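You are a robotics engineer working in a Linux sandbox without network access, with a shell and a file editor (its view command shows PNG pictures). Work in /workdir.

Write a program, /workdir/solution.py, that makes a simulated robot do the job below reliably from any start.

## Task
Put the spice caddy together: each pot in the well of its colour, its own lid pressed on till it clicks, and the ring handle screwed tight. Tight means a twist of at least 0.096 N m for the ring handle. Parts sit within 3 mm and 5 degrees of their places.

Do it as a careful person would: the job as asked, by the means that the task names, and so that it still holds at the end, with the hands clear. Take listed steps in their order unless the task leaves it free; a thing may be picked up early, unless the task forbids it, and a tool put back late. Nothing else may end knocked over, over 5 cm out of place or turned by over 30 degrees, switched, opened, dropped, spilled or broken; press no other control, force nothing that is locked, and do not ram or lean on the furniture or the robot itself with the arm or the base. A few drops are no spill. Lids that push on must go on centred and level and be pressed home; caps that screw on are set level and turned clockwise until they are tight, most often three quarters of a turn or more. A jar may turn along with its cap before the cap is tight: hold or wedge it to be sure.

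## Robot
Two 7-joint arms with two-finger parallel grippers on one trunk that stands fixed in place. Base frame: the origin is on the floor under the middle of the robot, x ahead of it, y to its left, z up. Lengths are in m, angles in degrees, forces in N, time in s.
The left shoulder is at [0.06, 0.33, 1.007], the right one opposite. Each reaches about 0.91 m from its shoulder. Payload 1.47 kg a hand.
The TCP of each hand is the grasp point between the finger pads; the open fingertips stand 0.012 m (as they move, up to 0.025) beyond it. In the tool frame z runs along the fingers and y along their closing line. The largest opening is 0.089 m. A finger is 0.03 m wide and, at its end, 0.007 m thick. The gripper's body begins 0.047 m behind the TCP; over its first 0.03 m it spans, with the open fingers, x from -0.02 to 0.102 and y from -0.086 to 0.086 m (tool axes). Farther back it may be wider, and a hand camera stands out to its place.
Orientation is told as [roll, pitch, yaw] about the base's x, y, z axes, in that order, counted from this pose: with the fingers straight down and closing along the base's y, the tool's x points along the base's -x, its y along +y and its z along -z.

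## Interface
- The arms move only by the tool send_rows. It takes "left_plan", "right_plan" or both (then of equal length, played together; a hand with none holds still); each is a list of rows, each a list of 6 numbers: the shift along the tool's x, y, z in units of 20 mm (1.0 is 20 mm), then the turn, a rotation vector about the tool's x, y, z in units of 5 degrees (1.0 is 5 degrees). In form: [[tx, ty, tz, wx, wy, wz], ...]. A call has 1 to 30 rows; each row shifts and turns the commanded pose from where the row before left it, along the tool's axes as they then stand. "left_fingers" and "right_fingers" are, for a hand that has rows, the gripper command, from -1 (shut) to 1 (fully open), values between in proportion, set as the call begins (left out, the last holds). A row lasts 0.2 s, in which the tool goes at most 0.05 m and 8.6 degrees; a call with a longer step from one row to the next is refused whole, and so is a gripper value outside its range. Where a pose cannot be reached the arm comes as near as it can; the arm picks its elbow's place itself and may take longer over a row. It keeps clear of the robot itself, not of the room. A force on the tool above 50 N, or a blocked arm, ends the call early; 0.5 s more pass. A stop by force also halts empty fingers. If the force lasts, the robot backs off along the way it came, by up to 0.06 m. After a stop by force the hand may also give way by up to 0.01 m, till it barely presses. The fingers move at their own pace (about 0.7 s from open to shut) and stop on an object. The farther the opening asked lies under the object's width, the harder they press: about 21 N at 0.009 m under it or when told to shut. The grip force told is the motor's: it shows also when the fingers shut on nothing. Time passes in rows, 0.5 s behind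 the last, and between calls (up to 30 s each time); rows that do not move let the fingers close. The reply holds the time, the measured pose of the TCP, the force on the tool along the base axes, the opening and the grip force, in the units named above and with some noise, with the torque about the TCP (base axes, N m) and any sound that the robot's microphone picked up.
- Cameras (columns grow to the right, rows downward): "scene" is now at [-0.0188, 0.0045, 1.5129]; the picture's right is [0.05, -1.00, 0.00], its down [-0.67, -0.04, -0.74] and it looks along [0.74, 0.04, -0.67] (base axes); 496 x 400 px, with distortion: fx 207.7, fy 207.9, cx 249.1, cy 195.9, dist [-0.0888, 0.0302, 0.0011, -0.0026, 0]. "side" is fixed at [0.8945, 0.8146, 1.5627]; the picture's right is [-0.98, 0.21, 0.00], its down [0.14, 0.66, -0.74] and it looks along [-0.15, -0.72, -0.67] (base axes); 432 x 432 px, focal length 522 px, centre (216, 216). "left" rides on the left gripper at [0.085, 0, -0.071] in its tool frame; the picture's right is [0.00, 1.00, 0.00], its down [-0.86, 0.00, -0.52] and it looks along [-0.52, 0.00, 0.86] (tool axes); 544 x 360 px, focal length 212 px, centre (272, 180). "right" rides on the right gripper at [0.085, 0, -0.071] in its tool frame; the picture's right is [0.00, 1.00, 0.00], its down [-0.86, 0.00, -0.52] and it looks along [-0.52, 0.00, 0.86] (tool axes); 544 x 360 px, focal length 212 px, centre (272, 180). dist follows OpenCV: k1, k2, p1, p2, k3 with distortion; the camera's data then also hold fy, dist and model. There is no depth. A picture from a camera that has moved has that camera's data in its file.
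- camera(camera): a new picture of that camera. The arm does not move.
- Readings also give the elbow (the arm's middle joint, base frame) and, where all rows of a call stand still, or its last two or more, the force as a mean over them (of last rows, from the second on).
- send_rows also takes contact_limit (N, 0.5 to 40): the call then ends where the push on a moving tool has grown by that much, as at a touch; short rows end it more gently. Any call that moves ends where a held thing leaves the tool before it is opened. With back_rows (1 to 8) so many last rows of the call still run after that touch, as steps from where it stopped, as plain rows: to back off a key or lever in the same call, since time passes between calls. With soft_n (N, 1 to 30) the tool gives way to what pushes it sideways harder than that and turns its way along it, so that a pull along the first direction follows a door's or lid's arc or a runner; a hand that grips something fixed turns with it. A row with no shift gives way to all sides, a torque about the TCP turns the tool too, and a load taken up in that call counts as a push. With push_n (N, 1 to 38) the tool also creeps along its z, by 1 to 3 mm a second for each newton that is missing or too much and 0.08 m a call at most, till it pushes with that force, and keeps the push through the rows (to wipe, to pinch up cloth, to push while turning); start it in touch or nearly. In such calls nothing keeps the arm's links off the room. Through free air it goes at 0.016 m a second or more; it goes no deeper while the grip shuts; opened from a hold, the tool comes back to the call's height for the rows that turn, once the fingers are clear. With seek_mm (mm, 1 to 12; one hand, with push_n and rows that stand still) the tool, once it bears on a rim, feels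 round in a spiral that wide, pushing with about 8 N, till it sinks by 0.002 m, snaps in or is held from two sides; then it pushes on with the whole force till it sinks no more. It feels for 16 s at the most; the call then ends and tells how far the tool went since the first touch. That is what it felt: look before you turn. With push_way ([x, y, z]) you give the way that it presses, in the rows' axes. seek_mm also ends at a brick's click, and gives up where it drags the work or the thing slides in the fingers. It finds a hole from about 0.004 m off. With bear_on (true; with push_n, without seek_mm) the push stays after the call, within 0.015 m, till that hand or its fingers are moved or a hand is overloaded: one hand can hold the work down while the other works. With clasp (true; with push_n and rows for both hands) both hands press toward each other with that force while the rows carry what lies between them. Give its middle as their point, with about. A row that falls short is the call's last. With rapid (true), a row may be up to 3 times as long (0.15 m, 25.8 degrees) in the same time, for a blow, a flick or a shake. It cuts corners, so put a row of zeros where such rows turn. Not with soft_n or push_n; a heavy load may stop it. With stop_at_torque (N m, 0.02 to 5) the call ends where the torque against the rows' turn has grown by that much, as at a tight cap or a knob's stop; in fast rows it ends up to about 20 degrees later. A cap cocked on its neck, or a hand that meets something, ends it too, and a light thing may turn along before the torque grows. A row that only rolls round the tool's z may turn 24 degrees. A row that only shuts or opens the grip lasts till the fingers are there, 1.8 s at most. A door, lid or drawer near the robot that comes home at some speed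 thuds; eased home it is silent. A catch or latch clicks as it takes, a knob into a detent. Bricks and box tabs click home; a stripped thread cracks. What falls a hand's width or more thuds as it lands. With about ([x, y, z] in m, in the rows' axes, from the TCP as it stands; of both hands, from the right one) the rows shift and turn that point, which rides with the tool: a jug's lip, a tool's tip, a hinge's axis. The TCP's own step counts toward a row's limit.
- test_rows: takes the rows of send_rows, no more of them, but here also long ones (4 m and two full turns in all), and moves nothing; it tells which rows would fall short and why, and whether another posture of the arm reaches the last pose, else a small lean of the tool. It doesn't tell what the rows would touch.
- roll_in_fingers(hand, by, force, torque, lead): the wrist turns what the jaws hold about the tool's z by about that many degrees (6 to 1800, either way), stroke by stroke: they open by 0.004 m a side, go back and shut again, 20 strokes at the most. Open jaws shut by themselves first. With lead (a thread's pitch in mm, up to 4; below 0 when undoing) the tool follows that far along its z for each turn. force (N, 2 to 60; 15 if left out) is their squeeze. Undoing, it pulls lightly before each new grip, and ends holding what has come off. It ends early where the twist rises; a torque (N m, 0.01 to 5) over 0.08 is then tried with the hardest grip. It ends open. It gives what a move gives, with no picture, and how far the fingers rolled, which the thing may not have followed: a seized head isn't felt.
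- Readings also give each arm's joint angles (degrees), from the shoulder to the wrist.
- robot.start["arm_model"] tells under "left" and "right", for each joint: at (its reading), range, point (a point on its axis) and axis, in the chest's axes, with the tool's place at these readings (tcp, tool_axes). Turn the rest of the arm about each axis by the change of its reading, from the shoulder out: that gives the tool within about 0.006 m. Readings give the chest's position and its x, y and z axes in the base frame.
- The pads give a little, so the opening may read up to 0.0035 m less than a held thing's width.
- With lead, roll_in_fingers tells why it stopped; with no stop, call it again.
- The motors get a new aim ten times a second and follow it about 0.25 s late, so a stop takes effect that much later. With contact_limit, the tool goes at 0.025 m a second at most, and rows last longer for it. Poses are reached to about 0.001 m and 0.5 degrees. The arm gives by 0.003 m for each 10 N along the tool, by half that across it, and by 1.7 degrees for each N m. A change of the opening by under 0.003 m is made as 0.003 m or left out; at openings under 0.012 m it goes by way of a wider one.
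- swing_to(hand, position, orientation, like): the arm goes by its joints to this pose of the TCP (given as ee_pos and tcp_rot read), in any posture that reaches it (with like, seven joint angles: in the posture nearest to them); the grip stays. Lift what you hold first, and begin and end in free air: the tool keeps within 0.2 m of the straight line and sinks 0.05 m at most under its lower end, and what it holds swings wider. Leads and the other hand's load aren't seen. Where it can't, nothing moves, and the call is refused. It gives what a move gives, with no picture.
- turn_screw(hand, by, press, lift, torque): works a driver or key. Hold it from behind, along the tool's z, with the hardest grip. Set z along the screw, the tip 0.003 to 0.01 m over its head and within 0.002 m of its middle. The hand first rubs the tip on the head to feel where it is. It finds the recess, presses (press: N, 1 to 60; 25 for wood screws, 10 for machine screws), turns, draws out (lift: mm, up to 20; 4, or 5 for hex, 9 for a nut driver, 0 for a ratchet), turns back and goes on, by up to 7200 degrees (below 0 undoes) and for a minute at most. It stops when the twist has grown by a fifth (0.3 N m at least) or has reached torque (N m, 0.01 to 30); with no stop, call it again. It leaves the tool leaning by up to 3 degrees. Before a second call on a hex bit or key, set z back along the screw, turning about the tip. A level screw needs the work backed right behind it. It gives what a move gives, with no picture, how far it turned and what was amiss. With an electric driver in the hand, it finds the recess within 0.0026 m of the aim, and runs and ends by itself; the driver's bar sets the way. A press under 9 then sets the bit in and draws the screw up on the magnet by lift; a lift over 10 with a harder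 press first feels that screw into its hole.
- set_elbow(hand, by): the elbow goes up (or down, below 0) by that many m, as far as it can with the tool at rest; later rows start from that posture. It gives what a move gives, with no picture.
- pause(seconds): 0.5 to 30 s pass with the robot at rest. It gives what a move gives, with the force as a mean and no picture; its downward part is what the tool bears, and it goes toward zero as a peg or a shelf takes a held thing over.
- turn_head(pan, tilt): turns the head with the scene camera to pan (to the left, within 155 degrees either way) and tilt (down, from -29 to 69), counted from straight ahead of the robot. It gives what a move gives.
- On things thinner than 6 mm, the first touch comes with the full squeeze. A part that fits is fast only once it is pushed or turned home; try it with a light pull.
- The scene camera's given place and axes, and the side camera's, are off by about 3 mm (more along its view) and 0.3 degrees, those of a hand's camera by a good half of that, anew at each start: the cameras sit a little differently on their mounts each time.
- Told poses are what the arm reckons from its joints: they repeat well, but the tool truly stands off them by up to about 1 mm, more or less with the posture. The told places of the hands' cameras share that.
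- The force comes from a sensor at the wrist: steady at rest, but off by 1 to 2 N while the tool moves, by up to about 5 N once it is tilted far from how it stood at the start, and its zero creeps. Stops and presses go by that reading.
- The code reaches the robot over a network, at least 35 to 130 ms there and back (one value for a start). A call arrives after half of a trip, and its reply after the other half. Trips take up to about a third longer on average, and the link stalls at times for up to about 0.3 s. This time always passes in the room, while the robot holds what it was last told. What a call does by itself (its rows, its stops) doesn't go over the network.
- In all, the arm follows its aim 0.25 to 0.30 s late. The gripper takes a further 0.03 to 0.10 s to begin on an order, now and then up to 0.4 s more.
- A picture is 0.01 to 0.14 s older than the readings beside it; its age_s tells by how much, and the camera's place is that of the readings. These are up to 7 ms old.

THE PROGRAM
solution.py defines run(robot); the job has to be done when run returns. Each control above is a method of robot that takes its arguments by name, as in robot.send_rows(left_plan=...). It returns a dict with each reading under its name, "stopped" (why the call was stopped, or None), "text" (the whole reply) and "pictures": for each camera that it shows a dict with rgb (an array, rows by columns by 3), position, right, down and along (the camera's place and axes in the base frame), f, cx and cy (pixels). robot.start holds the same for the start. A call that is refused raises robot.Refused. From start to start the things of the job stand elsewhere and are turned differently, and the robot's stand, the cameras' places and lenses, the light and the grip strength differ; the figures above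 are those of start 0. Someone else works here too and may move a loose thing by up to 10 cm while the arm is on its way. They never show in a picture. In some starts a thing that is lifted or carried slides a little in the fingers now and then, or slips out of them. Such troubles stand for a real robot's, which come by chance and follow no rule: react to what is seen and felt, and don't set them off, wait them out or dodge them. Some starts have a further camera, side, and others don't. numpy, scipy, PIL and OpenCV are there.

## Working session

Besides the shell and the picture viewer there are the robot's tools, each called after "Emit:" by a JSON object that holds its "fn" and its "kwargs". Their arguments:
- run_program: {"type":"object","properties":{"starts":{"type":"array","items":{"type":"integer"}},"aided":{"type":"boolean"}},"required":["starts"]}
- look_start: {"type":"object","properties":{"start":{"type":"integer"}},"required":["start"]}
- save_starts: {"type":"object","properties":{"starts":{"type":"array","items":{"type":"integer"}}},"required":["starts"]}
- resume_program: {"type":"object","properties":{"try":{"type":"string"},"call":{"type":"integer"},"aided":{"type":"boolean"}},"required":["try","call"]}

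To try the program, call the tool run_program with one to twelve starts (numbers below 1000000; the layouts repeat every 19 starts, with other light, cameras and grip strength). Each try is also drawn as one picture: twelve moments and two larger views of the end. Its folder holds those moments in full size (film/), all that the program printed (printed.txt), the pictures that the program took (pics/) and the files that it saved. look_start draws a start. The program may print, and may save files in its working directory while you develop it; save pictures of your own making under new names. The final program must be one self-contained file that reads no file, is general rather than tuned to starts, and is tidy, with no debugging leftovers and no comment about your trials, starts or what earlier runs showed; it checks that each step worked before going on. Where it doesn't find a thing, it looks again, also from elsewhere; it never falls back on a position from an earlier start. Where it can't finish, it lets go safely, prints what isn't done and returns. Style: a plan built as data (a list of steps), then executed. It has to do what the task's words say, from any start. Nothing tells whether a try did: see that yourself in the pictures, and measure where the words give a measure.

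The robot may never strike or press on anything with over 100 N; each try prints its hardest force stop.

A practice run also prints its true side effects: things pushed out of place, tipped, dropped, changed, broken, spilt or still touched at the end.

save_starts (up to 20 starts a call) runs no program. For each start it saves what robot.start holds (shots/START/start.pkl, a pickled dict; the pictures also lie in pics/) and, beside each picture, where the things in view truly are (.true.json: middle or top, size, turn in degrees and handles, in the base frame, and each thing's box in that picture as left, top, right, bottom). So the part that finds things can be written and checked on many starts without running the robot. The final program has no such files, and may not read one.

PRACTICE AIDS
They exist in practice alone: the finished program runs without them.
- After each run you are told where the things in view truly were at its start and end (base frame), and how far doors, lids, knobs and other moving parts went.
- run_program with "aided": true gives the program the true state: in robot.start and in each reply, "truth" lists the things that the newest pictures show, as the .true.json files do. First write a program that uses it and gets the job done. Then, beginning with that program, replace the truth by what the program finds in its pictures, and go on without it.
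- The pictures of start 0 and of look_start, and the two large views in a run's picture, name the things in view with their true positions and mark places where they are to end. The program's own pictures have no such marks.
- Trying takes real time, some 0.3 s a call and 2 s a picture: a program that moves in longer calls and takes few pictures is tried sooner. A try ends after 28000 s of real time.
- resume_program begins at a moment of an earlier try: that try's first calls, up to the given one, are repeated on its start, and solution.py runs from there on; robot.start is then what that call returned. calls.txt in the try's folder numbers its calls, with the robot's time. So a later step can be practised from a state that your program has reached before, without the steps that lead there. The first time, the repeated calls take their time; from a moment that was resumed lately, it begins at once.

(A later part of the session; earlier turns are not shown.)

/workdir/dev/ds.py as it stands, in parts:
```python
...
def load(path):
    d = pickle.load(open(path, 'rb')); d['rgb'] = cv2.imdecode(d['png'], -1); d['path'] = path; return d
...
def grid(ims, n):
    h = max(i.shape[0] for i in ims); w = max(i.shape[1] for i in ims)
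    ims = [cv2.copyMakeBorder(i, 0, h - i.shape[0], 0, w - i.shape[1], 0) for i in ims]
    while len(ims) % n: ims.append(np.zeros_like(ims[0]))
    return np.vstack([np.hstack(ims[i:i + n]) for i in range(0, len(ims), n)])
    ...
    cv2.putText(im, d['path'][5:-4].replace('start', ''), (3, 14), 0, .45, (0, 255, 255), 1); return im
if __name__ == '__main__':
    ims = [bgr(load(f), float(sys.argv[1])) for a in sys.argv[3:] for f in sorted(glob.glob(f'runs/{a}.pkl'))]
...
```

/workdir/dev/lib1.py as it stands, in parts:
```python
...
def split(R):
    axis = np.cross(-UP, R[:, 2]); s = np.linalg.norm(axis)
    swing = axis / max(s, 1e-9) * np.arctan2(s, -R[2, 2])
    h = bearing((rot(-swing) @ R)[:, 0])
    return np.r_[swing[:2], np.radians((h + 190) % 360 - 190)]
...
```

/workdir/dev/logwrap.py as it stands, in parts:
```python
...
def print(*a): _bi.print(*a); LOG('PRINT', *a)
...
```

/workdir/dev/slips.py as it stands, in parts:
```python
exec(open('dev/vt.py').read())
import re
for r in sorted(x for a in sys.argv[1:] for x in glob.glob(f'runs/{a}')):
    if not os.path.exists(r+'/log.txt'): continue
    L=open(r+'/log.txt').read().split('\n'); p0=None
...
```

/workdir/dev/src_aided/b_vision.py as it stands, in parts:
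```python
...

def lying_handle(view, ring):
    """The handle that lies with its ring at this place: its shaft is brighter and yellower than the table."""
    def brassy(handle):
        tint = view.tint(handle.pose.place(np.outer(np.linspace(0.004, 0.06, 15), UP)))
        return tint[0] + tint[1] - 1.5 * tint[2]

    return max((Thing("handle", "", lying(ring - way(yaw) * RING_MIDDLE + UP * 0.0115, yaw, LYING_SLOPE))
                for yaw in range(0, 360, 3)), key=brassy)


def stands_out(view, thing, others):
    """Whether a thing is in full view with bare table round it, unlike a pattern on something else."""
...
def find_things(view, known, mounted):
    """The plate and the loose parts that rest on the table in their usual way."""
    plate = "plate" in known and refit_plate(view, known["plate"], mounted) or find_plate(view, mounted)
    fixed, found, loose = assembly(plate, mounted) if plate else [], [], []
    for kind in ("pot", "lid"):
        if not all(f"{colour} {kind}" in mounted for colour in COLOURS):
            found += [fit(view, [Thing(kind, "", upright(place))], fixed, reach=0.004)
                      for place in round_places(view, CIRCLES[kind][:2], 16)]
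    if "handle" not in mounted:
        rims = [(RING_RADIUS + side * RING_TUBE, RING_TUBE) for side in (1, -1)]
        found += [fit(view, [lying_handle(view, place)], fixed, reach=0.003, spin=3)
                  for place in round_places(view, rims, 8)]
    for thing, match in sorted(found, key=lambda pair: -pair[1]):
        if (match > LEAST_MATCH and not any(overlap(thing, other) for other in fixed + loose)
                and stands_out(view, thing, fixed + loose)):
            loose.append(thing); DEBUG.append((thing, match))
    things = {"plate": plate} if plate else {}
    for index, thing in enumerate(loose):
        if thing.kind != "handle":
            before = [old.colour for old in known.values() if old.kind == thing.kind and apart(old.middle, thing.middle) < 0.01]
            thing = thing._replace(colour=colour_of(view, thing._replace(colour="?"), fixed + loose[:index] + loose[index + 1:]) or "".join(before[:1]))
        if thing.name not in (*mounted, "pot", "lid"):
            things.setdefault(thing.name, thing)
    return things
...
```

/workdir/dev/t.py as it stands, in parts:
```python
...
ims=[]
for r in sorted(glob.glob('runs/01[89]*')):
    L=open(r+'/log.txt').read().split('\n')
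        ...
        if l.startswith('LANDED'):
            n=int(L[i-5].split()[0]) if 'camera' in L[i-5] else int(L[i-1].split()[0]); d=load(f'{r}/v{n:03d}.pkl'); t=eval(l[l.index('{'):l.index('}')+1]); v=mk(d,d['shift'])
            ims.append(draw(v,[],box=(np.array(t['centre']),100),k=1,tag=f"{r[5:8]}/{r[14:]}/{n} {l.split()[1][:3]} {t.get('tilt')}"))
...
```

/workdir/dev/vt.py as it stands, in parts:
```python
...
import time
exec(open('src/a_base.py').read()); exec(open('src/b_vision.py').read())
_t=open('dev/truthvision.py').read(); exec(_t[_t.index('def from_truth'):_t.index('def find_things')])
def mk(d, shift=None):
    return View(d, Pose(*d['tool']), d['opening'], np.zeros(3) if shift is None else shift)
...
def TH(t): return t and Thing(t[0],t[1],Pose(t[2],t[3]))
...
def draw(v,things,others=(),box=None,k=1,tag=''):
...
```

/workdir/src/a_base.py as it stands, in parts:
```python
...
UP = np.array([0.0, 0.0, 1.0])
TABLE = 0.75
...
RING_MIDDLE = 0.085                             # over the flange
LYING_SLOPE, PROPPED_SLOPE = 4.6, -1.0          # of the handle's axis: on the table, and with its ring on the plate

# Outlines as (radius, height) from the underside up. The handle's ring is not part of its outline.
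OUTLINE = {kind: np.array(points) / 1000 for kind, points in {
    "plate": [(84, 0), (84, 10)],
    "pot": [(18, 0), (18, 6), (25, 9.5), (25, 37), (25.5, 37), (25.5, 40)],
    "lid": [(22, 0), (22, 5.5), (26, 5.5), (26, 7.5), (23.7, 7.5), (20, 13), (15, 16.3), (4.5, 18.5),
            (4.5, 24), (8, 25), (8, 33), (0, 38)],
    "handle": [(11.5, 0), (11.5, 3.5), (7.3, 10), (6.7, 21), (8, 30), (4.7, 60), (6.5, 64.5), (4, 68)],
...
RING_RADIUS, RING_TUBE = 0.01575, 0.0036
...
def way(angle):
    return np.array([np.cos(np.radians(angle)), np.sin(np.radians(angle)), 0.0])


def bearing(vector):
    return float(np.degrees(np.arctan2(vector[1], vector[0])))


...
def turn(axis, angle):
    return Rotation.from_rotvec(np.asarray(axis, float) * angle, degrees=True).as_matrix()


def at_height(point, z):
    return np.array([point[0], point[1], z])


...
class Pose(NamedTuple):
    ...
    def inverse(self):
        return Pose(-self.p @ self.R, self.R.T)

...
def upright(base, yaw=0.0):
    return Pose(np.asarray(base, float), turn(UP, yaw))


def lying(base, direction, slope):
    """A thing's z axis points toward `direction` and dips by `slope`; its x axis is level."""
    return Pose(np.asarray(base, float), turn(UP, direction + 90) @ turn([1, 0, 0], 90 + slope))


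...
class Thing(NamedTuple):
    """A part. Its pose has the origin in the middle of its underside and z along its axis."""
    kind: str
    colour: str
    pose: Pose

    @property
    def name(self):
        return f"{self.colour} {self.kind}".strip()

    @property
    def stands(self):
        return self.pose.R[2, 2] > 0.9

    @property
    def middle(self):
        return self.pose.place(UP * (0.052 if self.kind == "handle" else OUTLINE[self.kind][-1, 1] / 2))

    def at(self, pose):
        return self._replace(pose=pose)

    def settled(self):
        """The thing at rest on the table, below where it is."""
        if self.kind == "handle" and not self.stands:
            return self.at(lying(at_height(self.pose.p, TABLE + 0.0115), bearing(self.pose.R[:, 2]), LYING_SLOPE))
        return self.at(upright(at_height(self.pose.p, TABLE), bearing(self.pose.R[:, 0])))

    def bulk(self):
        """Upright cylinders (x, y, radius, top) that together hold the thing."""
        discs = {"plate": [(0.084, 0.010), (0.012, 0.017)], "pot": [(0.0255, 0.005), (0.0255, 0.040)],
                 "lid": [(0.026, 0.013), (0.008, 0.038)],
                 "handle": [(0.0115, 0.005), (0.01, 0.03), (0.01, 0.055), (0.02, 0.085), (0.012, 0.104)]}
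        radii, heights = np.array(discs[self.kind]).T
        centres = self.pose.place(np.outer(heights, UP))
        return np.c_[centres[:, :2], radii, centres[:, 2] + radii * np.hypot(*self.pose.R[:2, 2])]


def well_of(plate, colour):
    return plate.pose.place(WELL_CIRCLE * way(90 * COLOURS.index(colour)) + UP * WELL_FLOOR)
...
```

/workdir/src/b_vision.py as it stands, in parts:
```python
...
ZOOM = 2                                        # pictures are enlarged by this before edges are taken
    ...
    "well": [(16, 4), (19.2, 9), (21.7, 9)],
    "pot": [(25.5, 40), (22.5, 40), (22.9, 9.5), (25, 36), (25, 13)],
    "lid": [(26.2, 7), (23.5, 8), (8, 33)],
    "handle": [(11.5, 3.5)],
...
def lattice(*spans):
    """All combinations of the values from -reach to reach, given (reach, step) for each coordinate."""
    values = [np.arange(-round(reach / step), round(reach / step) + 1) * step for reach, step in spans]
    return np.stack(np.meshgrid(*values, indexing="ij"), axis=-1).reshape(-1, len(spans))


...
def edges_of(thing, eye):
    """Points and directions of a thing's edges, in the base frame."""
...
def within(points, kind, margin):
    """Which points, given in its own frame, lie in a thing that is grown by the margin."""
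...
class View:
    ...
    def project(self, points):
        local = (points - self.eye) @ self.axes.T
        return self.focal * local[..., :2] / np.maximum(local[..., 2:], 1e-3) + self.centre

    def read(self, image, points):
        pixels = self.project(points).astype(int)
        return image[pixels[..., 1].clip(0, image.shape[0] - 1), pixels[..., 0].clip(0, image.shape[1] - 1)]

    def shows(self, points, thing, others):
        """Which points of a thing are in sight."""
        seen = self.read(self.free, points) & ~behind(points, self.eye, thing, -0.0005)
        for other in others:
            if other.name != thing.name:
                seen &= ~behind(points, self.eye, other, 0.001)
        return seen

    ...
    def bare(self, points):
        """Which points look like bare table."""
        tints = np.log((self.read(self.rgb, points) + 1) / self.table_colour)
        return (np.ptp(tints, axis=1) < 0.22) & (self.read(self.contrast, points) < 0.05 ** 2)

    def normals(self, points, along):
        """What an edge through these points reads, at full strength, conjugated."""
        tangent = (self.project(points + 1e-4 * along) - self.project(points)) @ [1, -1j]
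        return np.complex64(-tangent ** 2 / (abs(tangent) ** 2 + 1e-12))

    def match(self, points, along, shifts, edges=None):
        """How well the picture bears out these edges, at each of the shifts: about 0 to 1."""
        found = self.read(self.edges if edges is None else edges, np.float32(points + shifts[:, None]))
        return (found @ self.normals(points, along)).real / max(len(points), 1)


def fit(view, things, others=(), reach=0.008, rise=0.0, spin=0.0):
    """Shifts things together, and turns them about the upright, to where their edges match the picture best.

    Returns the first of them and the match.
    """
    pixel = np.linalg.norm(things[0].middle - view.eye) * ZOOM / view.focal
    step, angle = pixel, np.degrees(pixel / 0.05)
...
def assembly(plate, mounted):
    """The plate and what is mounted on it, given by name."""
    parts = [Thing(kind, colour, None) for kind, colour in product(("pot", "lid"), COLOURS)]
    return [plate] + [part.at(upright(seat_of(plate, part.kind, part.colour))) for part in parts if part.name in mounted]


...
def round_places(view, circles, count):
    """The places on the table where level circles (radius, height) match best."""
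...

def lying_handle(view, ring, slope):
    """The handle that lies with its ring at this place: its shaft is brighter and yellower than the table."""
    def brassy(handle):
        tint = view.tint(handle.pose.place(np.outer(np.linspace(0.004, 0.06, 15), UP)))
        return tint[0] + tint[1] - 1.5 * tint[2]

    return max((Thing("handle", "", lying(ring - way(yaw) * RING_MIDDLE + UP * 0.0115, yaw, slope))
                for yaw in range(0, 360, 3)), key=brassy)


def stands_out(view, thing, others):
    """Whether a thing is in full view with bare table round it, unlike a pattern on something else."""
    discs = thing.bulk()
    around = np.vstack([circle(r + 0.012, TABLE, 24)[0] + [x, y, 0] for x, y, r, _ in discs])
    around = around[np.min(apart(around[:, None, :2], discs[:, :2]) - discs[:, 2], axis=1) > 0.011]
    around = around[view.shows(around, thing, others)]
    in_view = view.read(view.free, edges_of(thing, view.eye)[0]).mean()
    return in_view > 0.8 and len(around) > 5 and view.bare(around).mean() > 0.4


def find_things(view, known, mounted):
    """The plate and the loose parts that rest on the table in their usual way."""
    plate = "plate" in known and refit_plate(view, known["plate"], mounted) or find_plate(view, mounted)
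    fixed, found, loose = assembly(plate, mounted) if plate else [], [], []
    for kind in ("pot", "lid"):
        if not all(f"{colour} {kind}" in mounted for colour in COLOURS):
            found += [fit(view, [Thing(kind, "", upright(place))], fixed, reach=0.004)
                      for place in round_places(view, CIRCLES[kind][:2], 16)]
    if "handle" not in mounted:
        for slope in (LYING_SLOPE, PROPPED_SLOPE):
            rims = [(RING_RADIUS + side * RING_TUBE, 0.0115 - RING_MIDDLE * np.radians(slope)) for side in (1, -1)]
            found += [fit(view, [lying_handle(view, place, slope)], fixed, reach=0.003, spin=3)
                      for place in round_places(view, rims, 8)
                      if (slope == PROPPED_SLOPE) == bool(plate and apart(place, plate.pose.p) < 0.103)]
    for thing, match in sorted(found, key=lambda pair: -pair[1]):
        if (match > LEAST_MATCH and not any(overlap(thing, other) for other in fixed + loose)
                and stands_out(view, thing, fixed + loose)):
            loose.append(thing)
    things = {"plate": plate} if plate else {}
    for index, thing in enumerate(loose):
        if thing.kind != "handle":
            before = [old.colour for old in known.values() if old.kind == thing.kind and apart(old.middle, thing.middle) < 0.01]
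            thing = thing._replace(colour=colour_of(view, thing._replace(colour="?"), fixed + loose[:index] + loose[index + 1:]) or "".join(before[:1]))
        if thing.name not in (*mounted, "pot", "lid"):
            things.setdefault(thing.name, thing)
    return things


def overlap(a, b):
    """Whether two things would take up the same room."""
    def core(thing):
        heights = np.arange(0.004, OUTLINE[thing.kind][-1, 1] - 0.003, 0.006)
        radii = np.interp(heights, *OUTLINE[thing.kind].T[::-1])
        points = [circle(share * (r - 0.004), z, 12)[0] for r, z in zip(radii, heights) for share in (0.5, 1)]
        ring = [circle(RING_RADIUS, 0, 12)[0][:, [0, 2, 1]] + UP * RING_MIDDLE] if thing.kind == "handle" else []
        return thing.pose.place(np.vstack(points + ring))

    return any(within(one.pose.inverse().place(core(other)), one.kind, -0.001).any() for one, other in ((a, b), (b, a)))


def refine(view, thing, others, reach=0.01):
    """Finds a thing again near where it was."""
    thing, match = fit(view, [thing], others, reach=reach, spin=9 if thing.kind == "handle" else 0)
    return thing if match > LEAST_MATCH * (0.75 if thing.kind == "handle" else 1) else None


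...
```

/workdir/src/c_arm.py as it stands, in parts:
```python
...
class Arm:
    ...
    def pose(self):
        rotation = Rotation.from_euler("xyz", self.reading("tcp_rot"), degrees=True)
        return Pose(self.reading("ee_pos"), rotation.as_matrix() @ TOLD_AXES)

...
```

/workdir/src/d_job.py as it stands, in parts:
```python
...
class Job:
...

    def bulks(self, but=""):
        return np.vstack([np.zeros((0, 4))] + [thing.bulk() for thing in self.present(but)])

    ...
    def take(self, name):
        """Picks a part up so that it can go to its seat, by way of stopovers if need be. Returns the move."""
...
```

```bash
cd /workdir && python3 - <<'EOF'
def sub(path, old, new, count=1):
    s = open(path).read(); assert s.count(old) >= 1, (path, old); open(path, 'w').write(s.replace(old, new, count))
def between(path, a, b, new):
    s = open(path).read(); i = s.index(a); j = s.index(b, i); open(path, 'w').write(s[:i] + new + s[j:])
J='src/d_job.py'; V='src/b_vision.py'; B='src/a_base.py'
sub(B, "LYING_SLOPE, PROPPED_SLOPE = 4.6, -1.0          # of the handle's axis: on the table, and with its ring on the plate\n",
 "ON_ITS_SIDE = {\"pot\": (0.0253, 0.0), \"lid\": (0.025, 35.0), \"handle\": (0.0115, 4.6)}    # height of the origin, slope\n")
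between(B, '    @property\n    def stands', '    def bulk', '''    @property
    def stands(self):
        return self.pose.R[2, 2] > 0.7

    @property
    def middle(self):
        return self.pose.place(UP * (0.052 if self.kind == "handle" else OUTLINE[self.kind][-1, 1] / 2))

    def at(self, pose):
        return self._replace(pose=pose)

    def around(self, middle, R):
        """The thing with its middle at this place and its axes as given."""
        return self.at(Pose(middle - R @ self.pose.inverse().place(self.middle), R))

    def settled(self):
        """The thing at rest on the bare table, below where it is."""
        if self.stands:
            return self.at(upright(at_height(self.pose.p, TABLE), bearing(self.pose.R[:, 0])))
        height, slope = ON_ITS_SIDE[self.kind]
        return self.at(lying(at_height(self.pose.p, TABLE + height), bearing(self.pose.R[:, 2]), slope))

    def surface(self, inset=0.0):
        """Points all over the thing, or so far under its skin."""
        radii, heights = OUTLINE[self.kind].T
        z = np.linspace(inset, heights[-1] - inset, 12)
        points = [(r - inset) * way(a) + UP * h for r, h in zip(np.interp(z, heights, radii), z) for a in range(0, 360, 30)]
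        if self.kind == "handle":
            points += [UP * RING_MIDDLE + (RING_RADIUS + RING_TUBE - inset) * way(a)[[0, 2, 1]] for a in range(0, 360, 30)]
        return self.pose.place(points)

''')
between(V, 'def overlap', 'def refine', '''def overlap(a, b, by=0.005):
    """Whether two things would reach so far into one another."""
    return any(within(one.pose.inverse().place(other.surface(by)), one.kind, 0.0).any() for one, other in ((a, b), (b, a)))


''')
between(V, 'def lying_handle', 'def stands_out', '''def lying_handle(view, ring):
    """The handle that lies with its ring at this place: its shaft is brighter and yellower than the table."""
    def brassy(handle):
        tint = view.tint(handle.pose.place(np.outer(np.linspace(0.004, 0.06, 15), UP)))
        return tint[0] + tint[1] - 1.5 * tint[2]

    return max((Thing("handle", "", lying(ring - way(yaw) * RING_MIDDLE, yaw, 0)).settled() for yaw in range(0, 360, 3)),
               key=brassy)


''')
between(V, '        for slope in (LYING', '    for thing, match in sorted', '''        rims = [(RING_RADIUS + side * RING_TUBE, RING_TUBE) for side in (1, -1)]
        found += [fit(view, [lying_handle(view, place)], fixed, reach=0.003, spin=3)
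                  for place in round_places(view, rims, 8)]
''')
sub(V, '"lid": [(26.2, 7), (23.5, 8), (8, 33)],', '"lid": [(26.2, 7), (23.5, 8), (8, 33), (22, 0), (19.5, 0)],')
sub(V, '(25, 36), (25, 13)],', '(25, 36), (25, 13), (18, 0)],')
EOF
cat > src/b_xsearch.py <<'EOF'
# ---------------------------------------------------------------- searching for a part that has fallen

def attitudes(kind):
    """The ways in which a part may lie or lean, close enough to home in from."""
    if kind == "handle":
        leaning = product(range(0, 360, 10), (-50, -35, -20, -7, 5, 20), (0, 60, 120))
        return ([lying(UP, yaw, slope).R @ turn(UP, roll) for yaw, slope, roll in leaning]
                + [turn(UP, yaw) for yaw in range(0, 180, 20)])
    return [lying(UP, yaw, tilt - 90).R for tilt in range(0, 141, 14)
            for yaw in np.linspace(0, 360, 1 + int(25 * np.sin(np.radians(tilt))), endpoint=False)]


def visible_edges(view, thing, others):
    points, along = edges_of(thing, view.eye)
    seen = view.shows(points, thing, others)
    return points[seen], along[seen]


def strange_edges(view, known):
    """The edges in a picture that the known things do not account for."""
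    strange = np.ones(view.free.shape, np.uint8)
    for thing in known:
        points, along = visible_edges(view, thing, known)
        along = along * 0.0035 / np.linalg.norm(along, axis=1, keepdims=True)
        cv2.polylines(strange, np.int32(view.project(np.stack([points - along, points + along], axis=1))), False, 0, 2 * ZOOM + 1)
    return view.edges * strange


def softened(edges, pixels):
    return cv2.GaussianBlur(edges.view(np.float32).reshape(*edges.shape, 2), (0, 0), pixels * ZOOM).view(np.complex64)[..., 0]


def likely_places(views, edges, known, near):
    """Where the middle of a part might be: clear of known things, with strange edges round it in all pictures."""
    places = at_height(near, TABLE + 0.04) + lattice((0.2, 0.004), (0.2, 0.004), (0.032, 0.004))
    for view, strange in zip(views, edges):
        busy = cv2.GaussianBlur(abs(strange), (0, 0), 10 * ZOOM) > 0.05
        places = places[view.read(busy | ~view.free, places) & ~view.bare(places)]
    for thing in known:
        places = places[~within(thing.pose.inverse().place(places), thing.kind, 0.003)]
    return places


def home_in(views, edges, thing, known, steps):
    """Shifts and turns a thing freely to where the pictures bear it out best. Returns it and the match."""
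    for step in steps:
        angle = np.degrees(step / 0.025)
        shifts, middle = lattice(*[(2 * step, step)] * 3), thing.middle
        spin = 2 * angle if thing.kind == "handle" else 0
        turns = [thing.pose.R @ turn(by, 1) @ thing.pose.R.T for by in lattice((angle, angle), (angle, angle), (spin, 2 * angle))]
        lines = [visible_edges(view, thing, known) for view in views]
        scores = sum(np.array([view.match(middle + (points - middle) @ R.T, along @ R.T, shifts, image) for R in turns])
                     * len(points) for view, image, (points, along) in zip(views, edges, lines))
        scores /= sum(len(points) for points, _ in lines) + 40
        best = np.unravel_index(scores.argmax(), scores.shape)
        thing = thing.around(middle + shifts[best[1]], turns[best[0]] @ thing.pose.R)
    return thing, scores.max()


def search(views, thing, known, near):
    """Finds a part in whatever attitude, in pictures from several sides."""
    edges = [strange_edges(view, known) for view in views]
    rough, soft = ([softened(image, pixels) for image in edges] for pixels in (2.0, 1.0))
    places, guesses = likely_places(views, edges, known, near), []
    cells = np.unique((places - near) // 0.07, axis=0, return_inverse=True)[1]
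    for cell, R in product(np.unique(cells), attitudes(thing.kind)):
        middles = places[cells == cell]
        probe = thing.around(middles.mean(axis=0), R)
        scores = sum(view.sweep(*visible_edges(view, probe, []), probe.middle, middles, image) for view, image in zip(views, rough))
        guesses.append((scores.max(), thing.around(middles[scores.argmax()], R)))
    guesses.sort(key=lambda guess: -guess[0])
    global DBG; DBG = guesses, len(places), len(np.unique(cells))
    fits = [home_in(views, soft, guess, known, (0.002, 0.002)) for _, guess in guesses[:30]]
    fits = [home_in(views, edges, fit, known, (0.001, 0.001, 0.0005)) for fit, _ in sorted(fits, key=lambda fit: -fit[1])[:8]]
    return sorted(fits, key=lambda fit: -fit[1])

EOF
python3 - <<'EOF'
def sub(path, old, new, count=1):
    s = open(path).read(); assert s.count(old) >= 1, (path, old); open(path, 'w').write(s.replace(old, new, count))
sub('/workdir/src/b_vision.py', '''        return (found @ self.normals(points, along)).real / max(len(points), 1)
''', '''        return (found @ self.normals(points, along)).real / max(len(points), 1)

    def sweep(self, points, along, middle, middles, edges):
        """A quick match for many places near one another, which takes the edges to look alike at all of them."""
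        points, along, stride = points[::2], along[::2], [1, edges.shape[1]]
        pattern = np.int32((self.project(points) - self.project(middle)).round() @ stride)
        found = edges.take(np.int32(self.project(middles).round() @ stride)[:, None] + pattern, mode="clip")
        return (found @ self.normals(points, along)).real / (len(points) + 10)
''')
EOF
cat > dev/evs.py <<'EOF'
exec(open('dev/vt.py').read()); exec(open('src/b_xsearch.py').read())
cv2.setNumThreads(1)
def cases():
    for r in sorted(glob.glob('runs/01[89]*')):
        L=open(r+'/log.txt').read().split('\n')
        for i,l in enumerate(L):
            if l.startswith('DROP'): p=np.array([float(x) for x in l[l.index('[')+1:-1].split()])
            if l.startswith('LANDED'):
                ns=[int(x.split()[0]) for x in L[i-12:i] if ' camera ' in x][-3:]; D=[load(f'{r}/v{n:03d}.pkl') for n in ns]
                name=l[7:l.index(' {')]; t=eval(l[l.index('{'):l.index('}')+1]); K={TH(x).name:TH(x) for x in D[0]['things']}; me=K.pop(name)
                known=assembly(K['plate'],D[0]['mounted'])[1:]+list(K.values())
                yield f'{r[5:8]}/{r[14:]}/{ns[0]}',D,me,known,t,K['plate'].pose.p+p
if __name__=='__main__':
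  for i,(tag,D,me,known,t,near) in enumerate(cases()):
    if not eval(sys.argv[1]): continue
    V=[mk(d,d['shift']) for d in D]; t0=time.time(); F=search(V,me,known,near); c=np.array(t['centre']); G,npl,nc=DBG
    rank=next((k for k,(s,g) in enumerate(G) if np.linalg.norm(g.middle-c)<.008 and abs(np.degrees(np.arccos(g.pose.R[2,2]))-t['tilt'])<16),None)
    f,m=F[0]; wrong=[round(float(m),2) for g,m in F if np.linalg.norm(g.middle-c)>.008][:1]
    print(i,tag,me.name,'tilt',t['tilt'],f'-> {np.degrees(np.arccos(f.pose.R[2,2])):.0f} err',((f.middle-c)*1e3).round(1),f'm={m:.2f} wrong',wrong,'rank',rank,f'places {npl} cells {nc} t={time.time()-t0:.0f}',flush=True)
    cv2.imwrite(f'dev/s{i:02d}.png',np.vstack([draw(v,[f],known,box=(c,100),k=1,tag=tag) for v in V]))
EOF
export OMP_NUM_THREADS=1 OPENBLAS_NUM_THREADS=1; (timeout 500 python3 dev/evs.py 'i in (0,1,9)' &  timeout 500 python3 dev/evs.py 'i in (12,15,25)'; wait)
```

```text
0 018/11/47 white pot tilt 22 -> 22 err [-0.5 -0.  -1.5] m=0.34 wrong [] rank 2 places 6316 cells 25 t=17
12 019/13/149 red lid tilt 125 -> 126 err [-0.9  0.8 -1. ] m=0.47 wrong [0.25] rank 0 places 8159 cells 34 t=17
15 019/14/116 white lid tilt 17 -> 13 err [  89.1 -179.7  -53. ] m=0.30 wrong [0.3] rank 187 places 7669 cells 34 t=16
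1 018/11/81 green pot tilt 26 -> 90 err [  8.  143.7   0. ] m=0.46 wrong [0.46] rank 0 places 10875 cells 42 t=24
25 019/16/155 red lid tilt 40 -> 128 err [-107.     3.   -13.5] m=0.41 wrong [0.41] rank 0 places 10227 cells 42 t=20
9 019/11/112 white lid tilt 0 -> 6 err [-0.   0.7 -2.5] m=0.26 wrong [] rank 0 places 6355 cells 41 t=19
```

```bash
cd /workdir && python3 - <<'EOF'
s=open('dev/evs.py').read()
s=s.replace("if __name__=='__main__':\n", """_lp=likely_places
def likely_places(*a):
    p=_lp(*a)
    for c in STRAY: p=p[np.linalg.norm(p-c,axis=1)>.035]
    return p
def strays(D,t,known): return [np.array(x['centre']) for d in D for x in d['truth'] if x['name']!=t['name'] and ('pot' in x['name'] or 'handle' in x['name']) and min(np.linalg.norm(k.middle-x['centre']) for k in known)>.008]
if __name__=='__main__':
""").replace("    V=[mk","    STRAY=strays(D,t,known); V=[mk")
open('dev/evs.py','w').write(s)
EOF
export OMP_NUM_THREADS=1 OPENBLAS_NUM_THREADS=1; (timeout 570 python3 dev/evs.py 'i%2==0' > dev/o0 &  timeout 570 python3 dev/evs.py 'i%2==1' > dev/o1; wait); sort -n dev/o0 dev/o1
```

```text
0 018/11/47 white pot tilt 22 -> 22 err [-0.5 -0.  -1.5] m=0.34 wrong [] rank 2 places 6316 cells 25 t=18
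1 018/11/81 green pot tilt 26 -> 26 err [-0.5  1.2 -1.5] m=0.45 wrong [] rank 0 places 7880 cells 41 t=26
2 018/13/31 blue pot tilt 13 -> 13 err [-0.7  0.6 -0.5] m=0.39 wrong [] rank 0 places 7256 cells 41 t=26
3 018/13/55 white pot tilt 0 -> 1 err [-0.4  1.5  0. ] m=0.36 wrong [] rank 0 places 7922 cells 38 t=23
4 018/13/84 green pot tilt 14 -> 14 err [-0.6  0.8  0. ] m=0.40 wrong [] rank 0 places 7829 cells 39 t=24
5 018/14/27 blue pot tilt 0 -> 0 err [-0.6  0.4  0. ] m=0.37 wrong [0.2] rank 0 places 5981 cells 42 t=26
6 018/15/30 blue pot tilt 0 -> 1 err [-0.2  0.1  0.5] m=0.33 wrong [] rank 0 places 7406 cells 38 t=27
7 018/15/53 white pot tilt 0 -> 1 err [-0.5 -0.4 -0.5] m=0.57 wrong [] rank 0 places 8056 cells 41 t=26
8 018/15/78 red pot tilt 17 -> 17 err [-0.2  0.2  0.5] m=0.28 wrong [] rank 0 places 6246 cells 37 t=23
9 019/11/112 white lid tilt 0 -> 6 err [-0.   0.7 -2.5] m=0.26 wrong [] rank 0 places 6355 cells 41 t=20
10 019/11/136 red lid tilt 25 -> 25 err [-0.3  0.4 -0.5] m=0.47 wrong [] rank 0 places 6572 cells 47 t=24
11 019/11/196 handle tilt 55 -> 64 err [  4.3   9.4 -30. ] m=0.22 wrong [0.22] rank 1 places 6764 cells 35 t=66
12 019/13/149 red lid tilt 125 -> 126 err [-0.9  0.8 -1. ] m=0.47 wrong [0.25] rank 0 places 8159 cells 34 t=20
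13 019/13/175 green lid tilt 132 -> 133 err [-1.5  1.  -0.5] m=0.32 wrong [0.22] rank 1 places 7472 cells 30 t=18
14 019/13/224 handle tilt 96 -> 95 err [-0.7  0.8 -1. ] m=0.52 wrong [] rank 0 places 7184 cells 31 t=67
15 019/14/116 white lid tilt 17 -> 13 err [  89.1 -179.7  -53. ] m=0.30 wrong [0.3] rank 187 places 7669 cells 34 t=19
16 019/14/140 red lid tilt 40 -> 40 err [-0.4 -0.7  0.5] m=0.46 wrong [0.25] rank 0 places 7194 cells 31 t=18
17 019/14/164 green lid tilt 0 -> 0 err [-0.5  0.3  0.5] m=0.65 wrong [] rank 0 places 10292 cells 45 t=24
18 019/14/209 handle tilt 95 -> 95 err [ 0.4 -0.2  0. ] m=0.48 wrong [] rank 0 places 9002 cells 45 t=83
19 019/15/77 blue lid tilt 18 -> 18 err [ 0.  -0.4  1. ] m=0.46 wrong [] rank 0 places 6820 cells 41 t=22
20 019/15/99 white lid tilt 24 -> 24 err [-16.5 159.9  26. ] m=0.36 wrong [0.36] rank 2 places 5134 cells 42 t=19
21 019/15/123 red lid tilt 18 -> 19 err [-0.6  0.5  0.5] m=0.47 wrong [] rank 0 places 7159 cells 37 t=24
22 019/15/145 green lid tilt 69 -> 71 err [-0.4  0.   0.5] m=0.30 wrong [0.29] rank 0 places 7380 cells 35 t=18
23 019/16/107 blue lid tilt 0 -> 0 err [ 0.2 -0.7  0. ] m=0.56 wrong [] rank 0 places 8970 cells 45 t=24
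24 019/16/130 white lid tilt 125 -> 124 err [-0.9  1.3 -0.5] m=0.42 wrong [] rank 0 places 9007 cells 41 t=21
25 019/16/155 red lid tilt 40 -> 40 err [-1.  -0.5 -1.5] m=0.37 wrong [0.25] rank 0 places 10000 cells 42 t=20
26 019/16/178 green lid tilt 0 -> 0 err [-0.9  0.5  0.5] m=0.59 wrong [] rank 0 places 11240 cells 42 t=22
27 019/16/226 handle tilt 90 -> 89 err [-0.3  0.2 -1.5] m=0.33 wrong [] rank 0 places 9251 cells 35 t=62
28 019/18/108 blue lid tilt 0 -> 1 err [ 0.5 -0.3  0. ] m=0.64 wrong [] rank 0 places 10685 cells 43 t=23
29 019/18/133 white lid tilt 0 -> 3 err [-121.  -205.3  -50.5] m=0.33 wrong [0.33] rank 174 places 9247 cells 35 t=19
30 019/18/157 red lid tilt 125 -> 126 err [ 2.4  1.9 -1.5] m=0.39 wrong [0.27] rank 0 places 8908 cells 42 t=25
31 019/18/182 green lid tilt 0 -> 0 err [ 0.2 -0.4  1. ] m=0.66 wrong [] rank 0 places 11195 cells 36 t=20
```

```bash
cd /workdir && ls src dev | tr '\n' ' ' && cat > dev/t.py <<'EOF'
__name__='x'
exec(open('dev/evs.py').read())
ims=[]
for i,(tag,D,me,known,t,near) in enumerate(cases()):
    if i not in (11,15,20,29): continue
    V=[mk(d,d['shift']) for d in D]; c=np.array(t['centre']); row=[]
    print(i,[(k.name,(k.middle*1e3).round().tolist()) for k in known if k.kind!='pot' or k.name not in D[0]['mounted']],[(x['name'],x['centre']) for x in D[0]['truth'] if 'lid' in x['name']])
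    for v in V:
        e=strange_edges(v,known); u=v.project(c).astype(int); h=90
        a=cv2.copyMakeBorder(np.ascontiguousarray(v.rgb[:,:,::-1].clip(0,255).astype(np.uint8)),h,h,h,h,0)[u[1]:u[1]+2*h,u[0]:u[0]+2*h]
        b=cv2.copyMakeBorder(cv2.cvtColor(np.uint8(abs(e).clip(0,1)*255),cv2.COLOR_GRAY2BGR),h,h,h,h,0)[u[1]:u[1]+2*h,u[0]:u[0]+2*h]
        ims+=[a,b]
cv2.imwrite('dev/m.png',cv2.resize(grid(ims,6),None,fx=1.3,fy=1.3))
EOF
python3 dev/t.py
```

```text
dev: dropper.py ds.py e1.py e10.py e2.py e3.py e4.py e5.py e6.py e7.py e8.py e9.py errs.py ev.py evf.py evs.py fcal.py lg lib0.py lib1.py logwrap.py m.png m0.png m1.png m2.png mk mk_aided mont.py mont2.py o0 o1 plt.py s00.png s01.png s02.png s03.png s04.png s05.png s06.png s07.png s08.png s09.png s10.png s11.png s12.png s13.png s14.png s15.png s16.png s17.png s18.png s19.png s20.png s21.png s22.png s23.png s24.png s25.png s26.png s27.png s28.png s29.png s30.png s31.png scan.py show.py side0.png slides.py slips.py src_aided study.py summ.py t.py truthvision.py vt.py vw.py  src: a_base.py b_vision.py b_xsearch.py c_arm.py d_job.py 11 [('plate', [724.0, 40.0, 755.0]), ('white pot', [713.0, 216.0, 770.0]), ('blue lid', [707.0, -102.0, 769.0]), ('green lid', [571.0, -161.0, 769.0])] [('red pot lid', [0.632, 0.015, 0.776]), ('green pot lid', [0.57, -0.161, 0.769]), ('blue pot lid', [0.707, -0.102, 0.769]), ('white pot lid', [0.684, 0.024, 0.813])]
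15 [('plate', [727.0, 154.0, 755.0]), ('handle', [552.0, -66.0, 757.0]), ('green lid', [617.0, -15.0, 769.0]), ('red lid', [795.0, -69.0, 769.0]), ('blue lid', [576.0, -166.0, 769.0])] [('red pot lid', [0.796, -0.068, 0.769]), ('green pot lid', [0.617, -0.014, 0.769]), ('blue pot lid', [0.576, -0.168, 0.769]), ('white pot lid', [0.701, 0.11, 0.811])]
20 [('plate', [684.0, -48.0, 755.0]), ('white pot', [817.0, 134.0, 770.0]), ('red lid', [576.0, -251.0, 769.0]), ('green lid', [786.0, -305.0, 769.0]), ('handle', [742.0, -211.0, 757.0]), ('blue pot', [663.0, -56.0, 770.0]), ('green pot', [740.0, 238.0, 770.0])] [('red pot lid', [0.576, -0.251, 0.769]), ('green pot lid', [0.786, -0.305, 0.769]), ('blue pot lid', [0.679, -0.152, 0.774]), ('white pot lid', [0.627, -0.122, 0.776])]
29 [('plate', [711.0, 80.0, 755.0]), ('green lid', [593.0, -103.0, 769.0]), ('handle', [804.0, -97.0, 757.0]), ('red lid', [683.0, -111.0, 769.0]), ('blue lid', [725.0, -63.0, 769.0])] [('red pot lid', [0.682, -0.111, 0.769]), ('green pot lid', [0.592, -0.103, 0.769]), ('blue pot lid', [0.723, -0.063, 0.769]), ('white pot lid', [0.714, 0.106, 0.813])]
```

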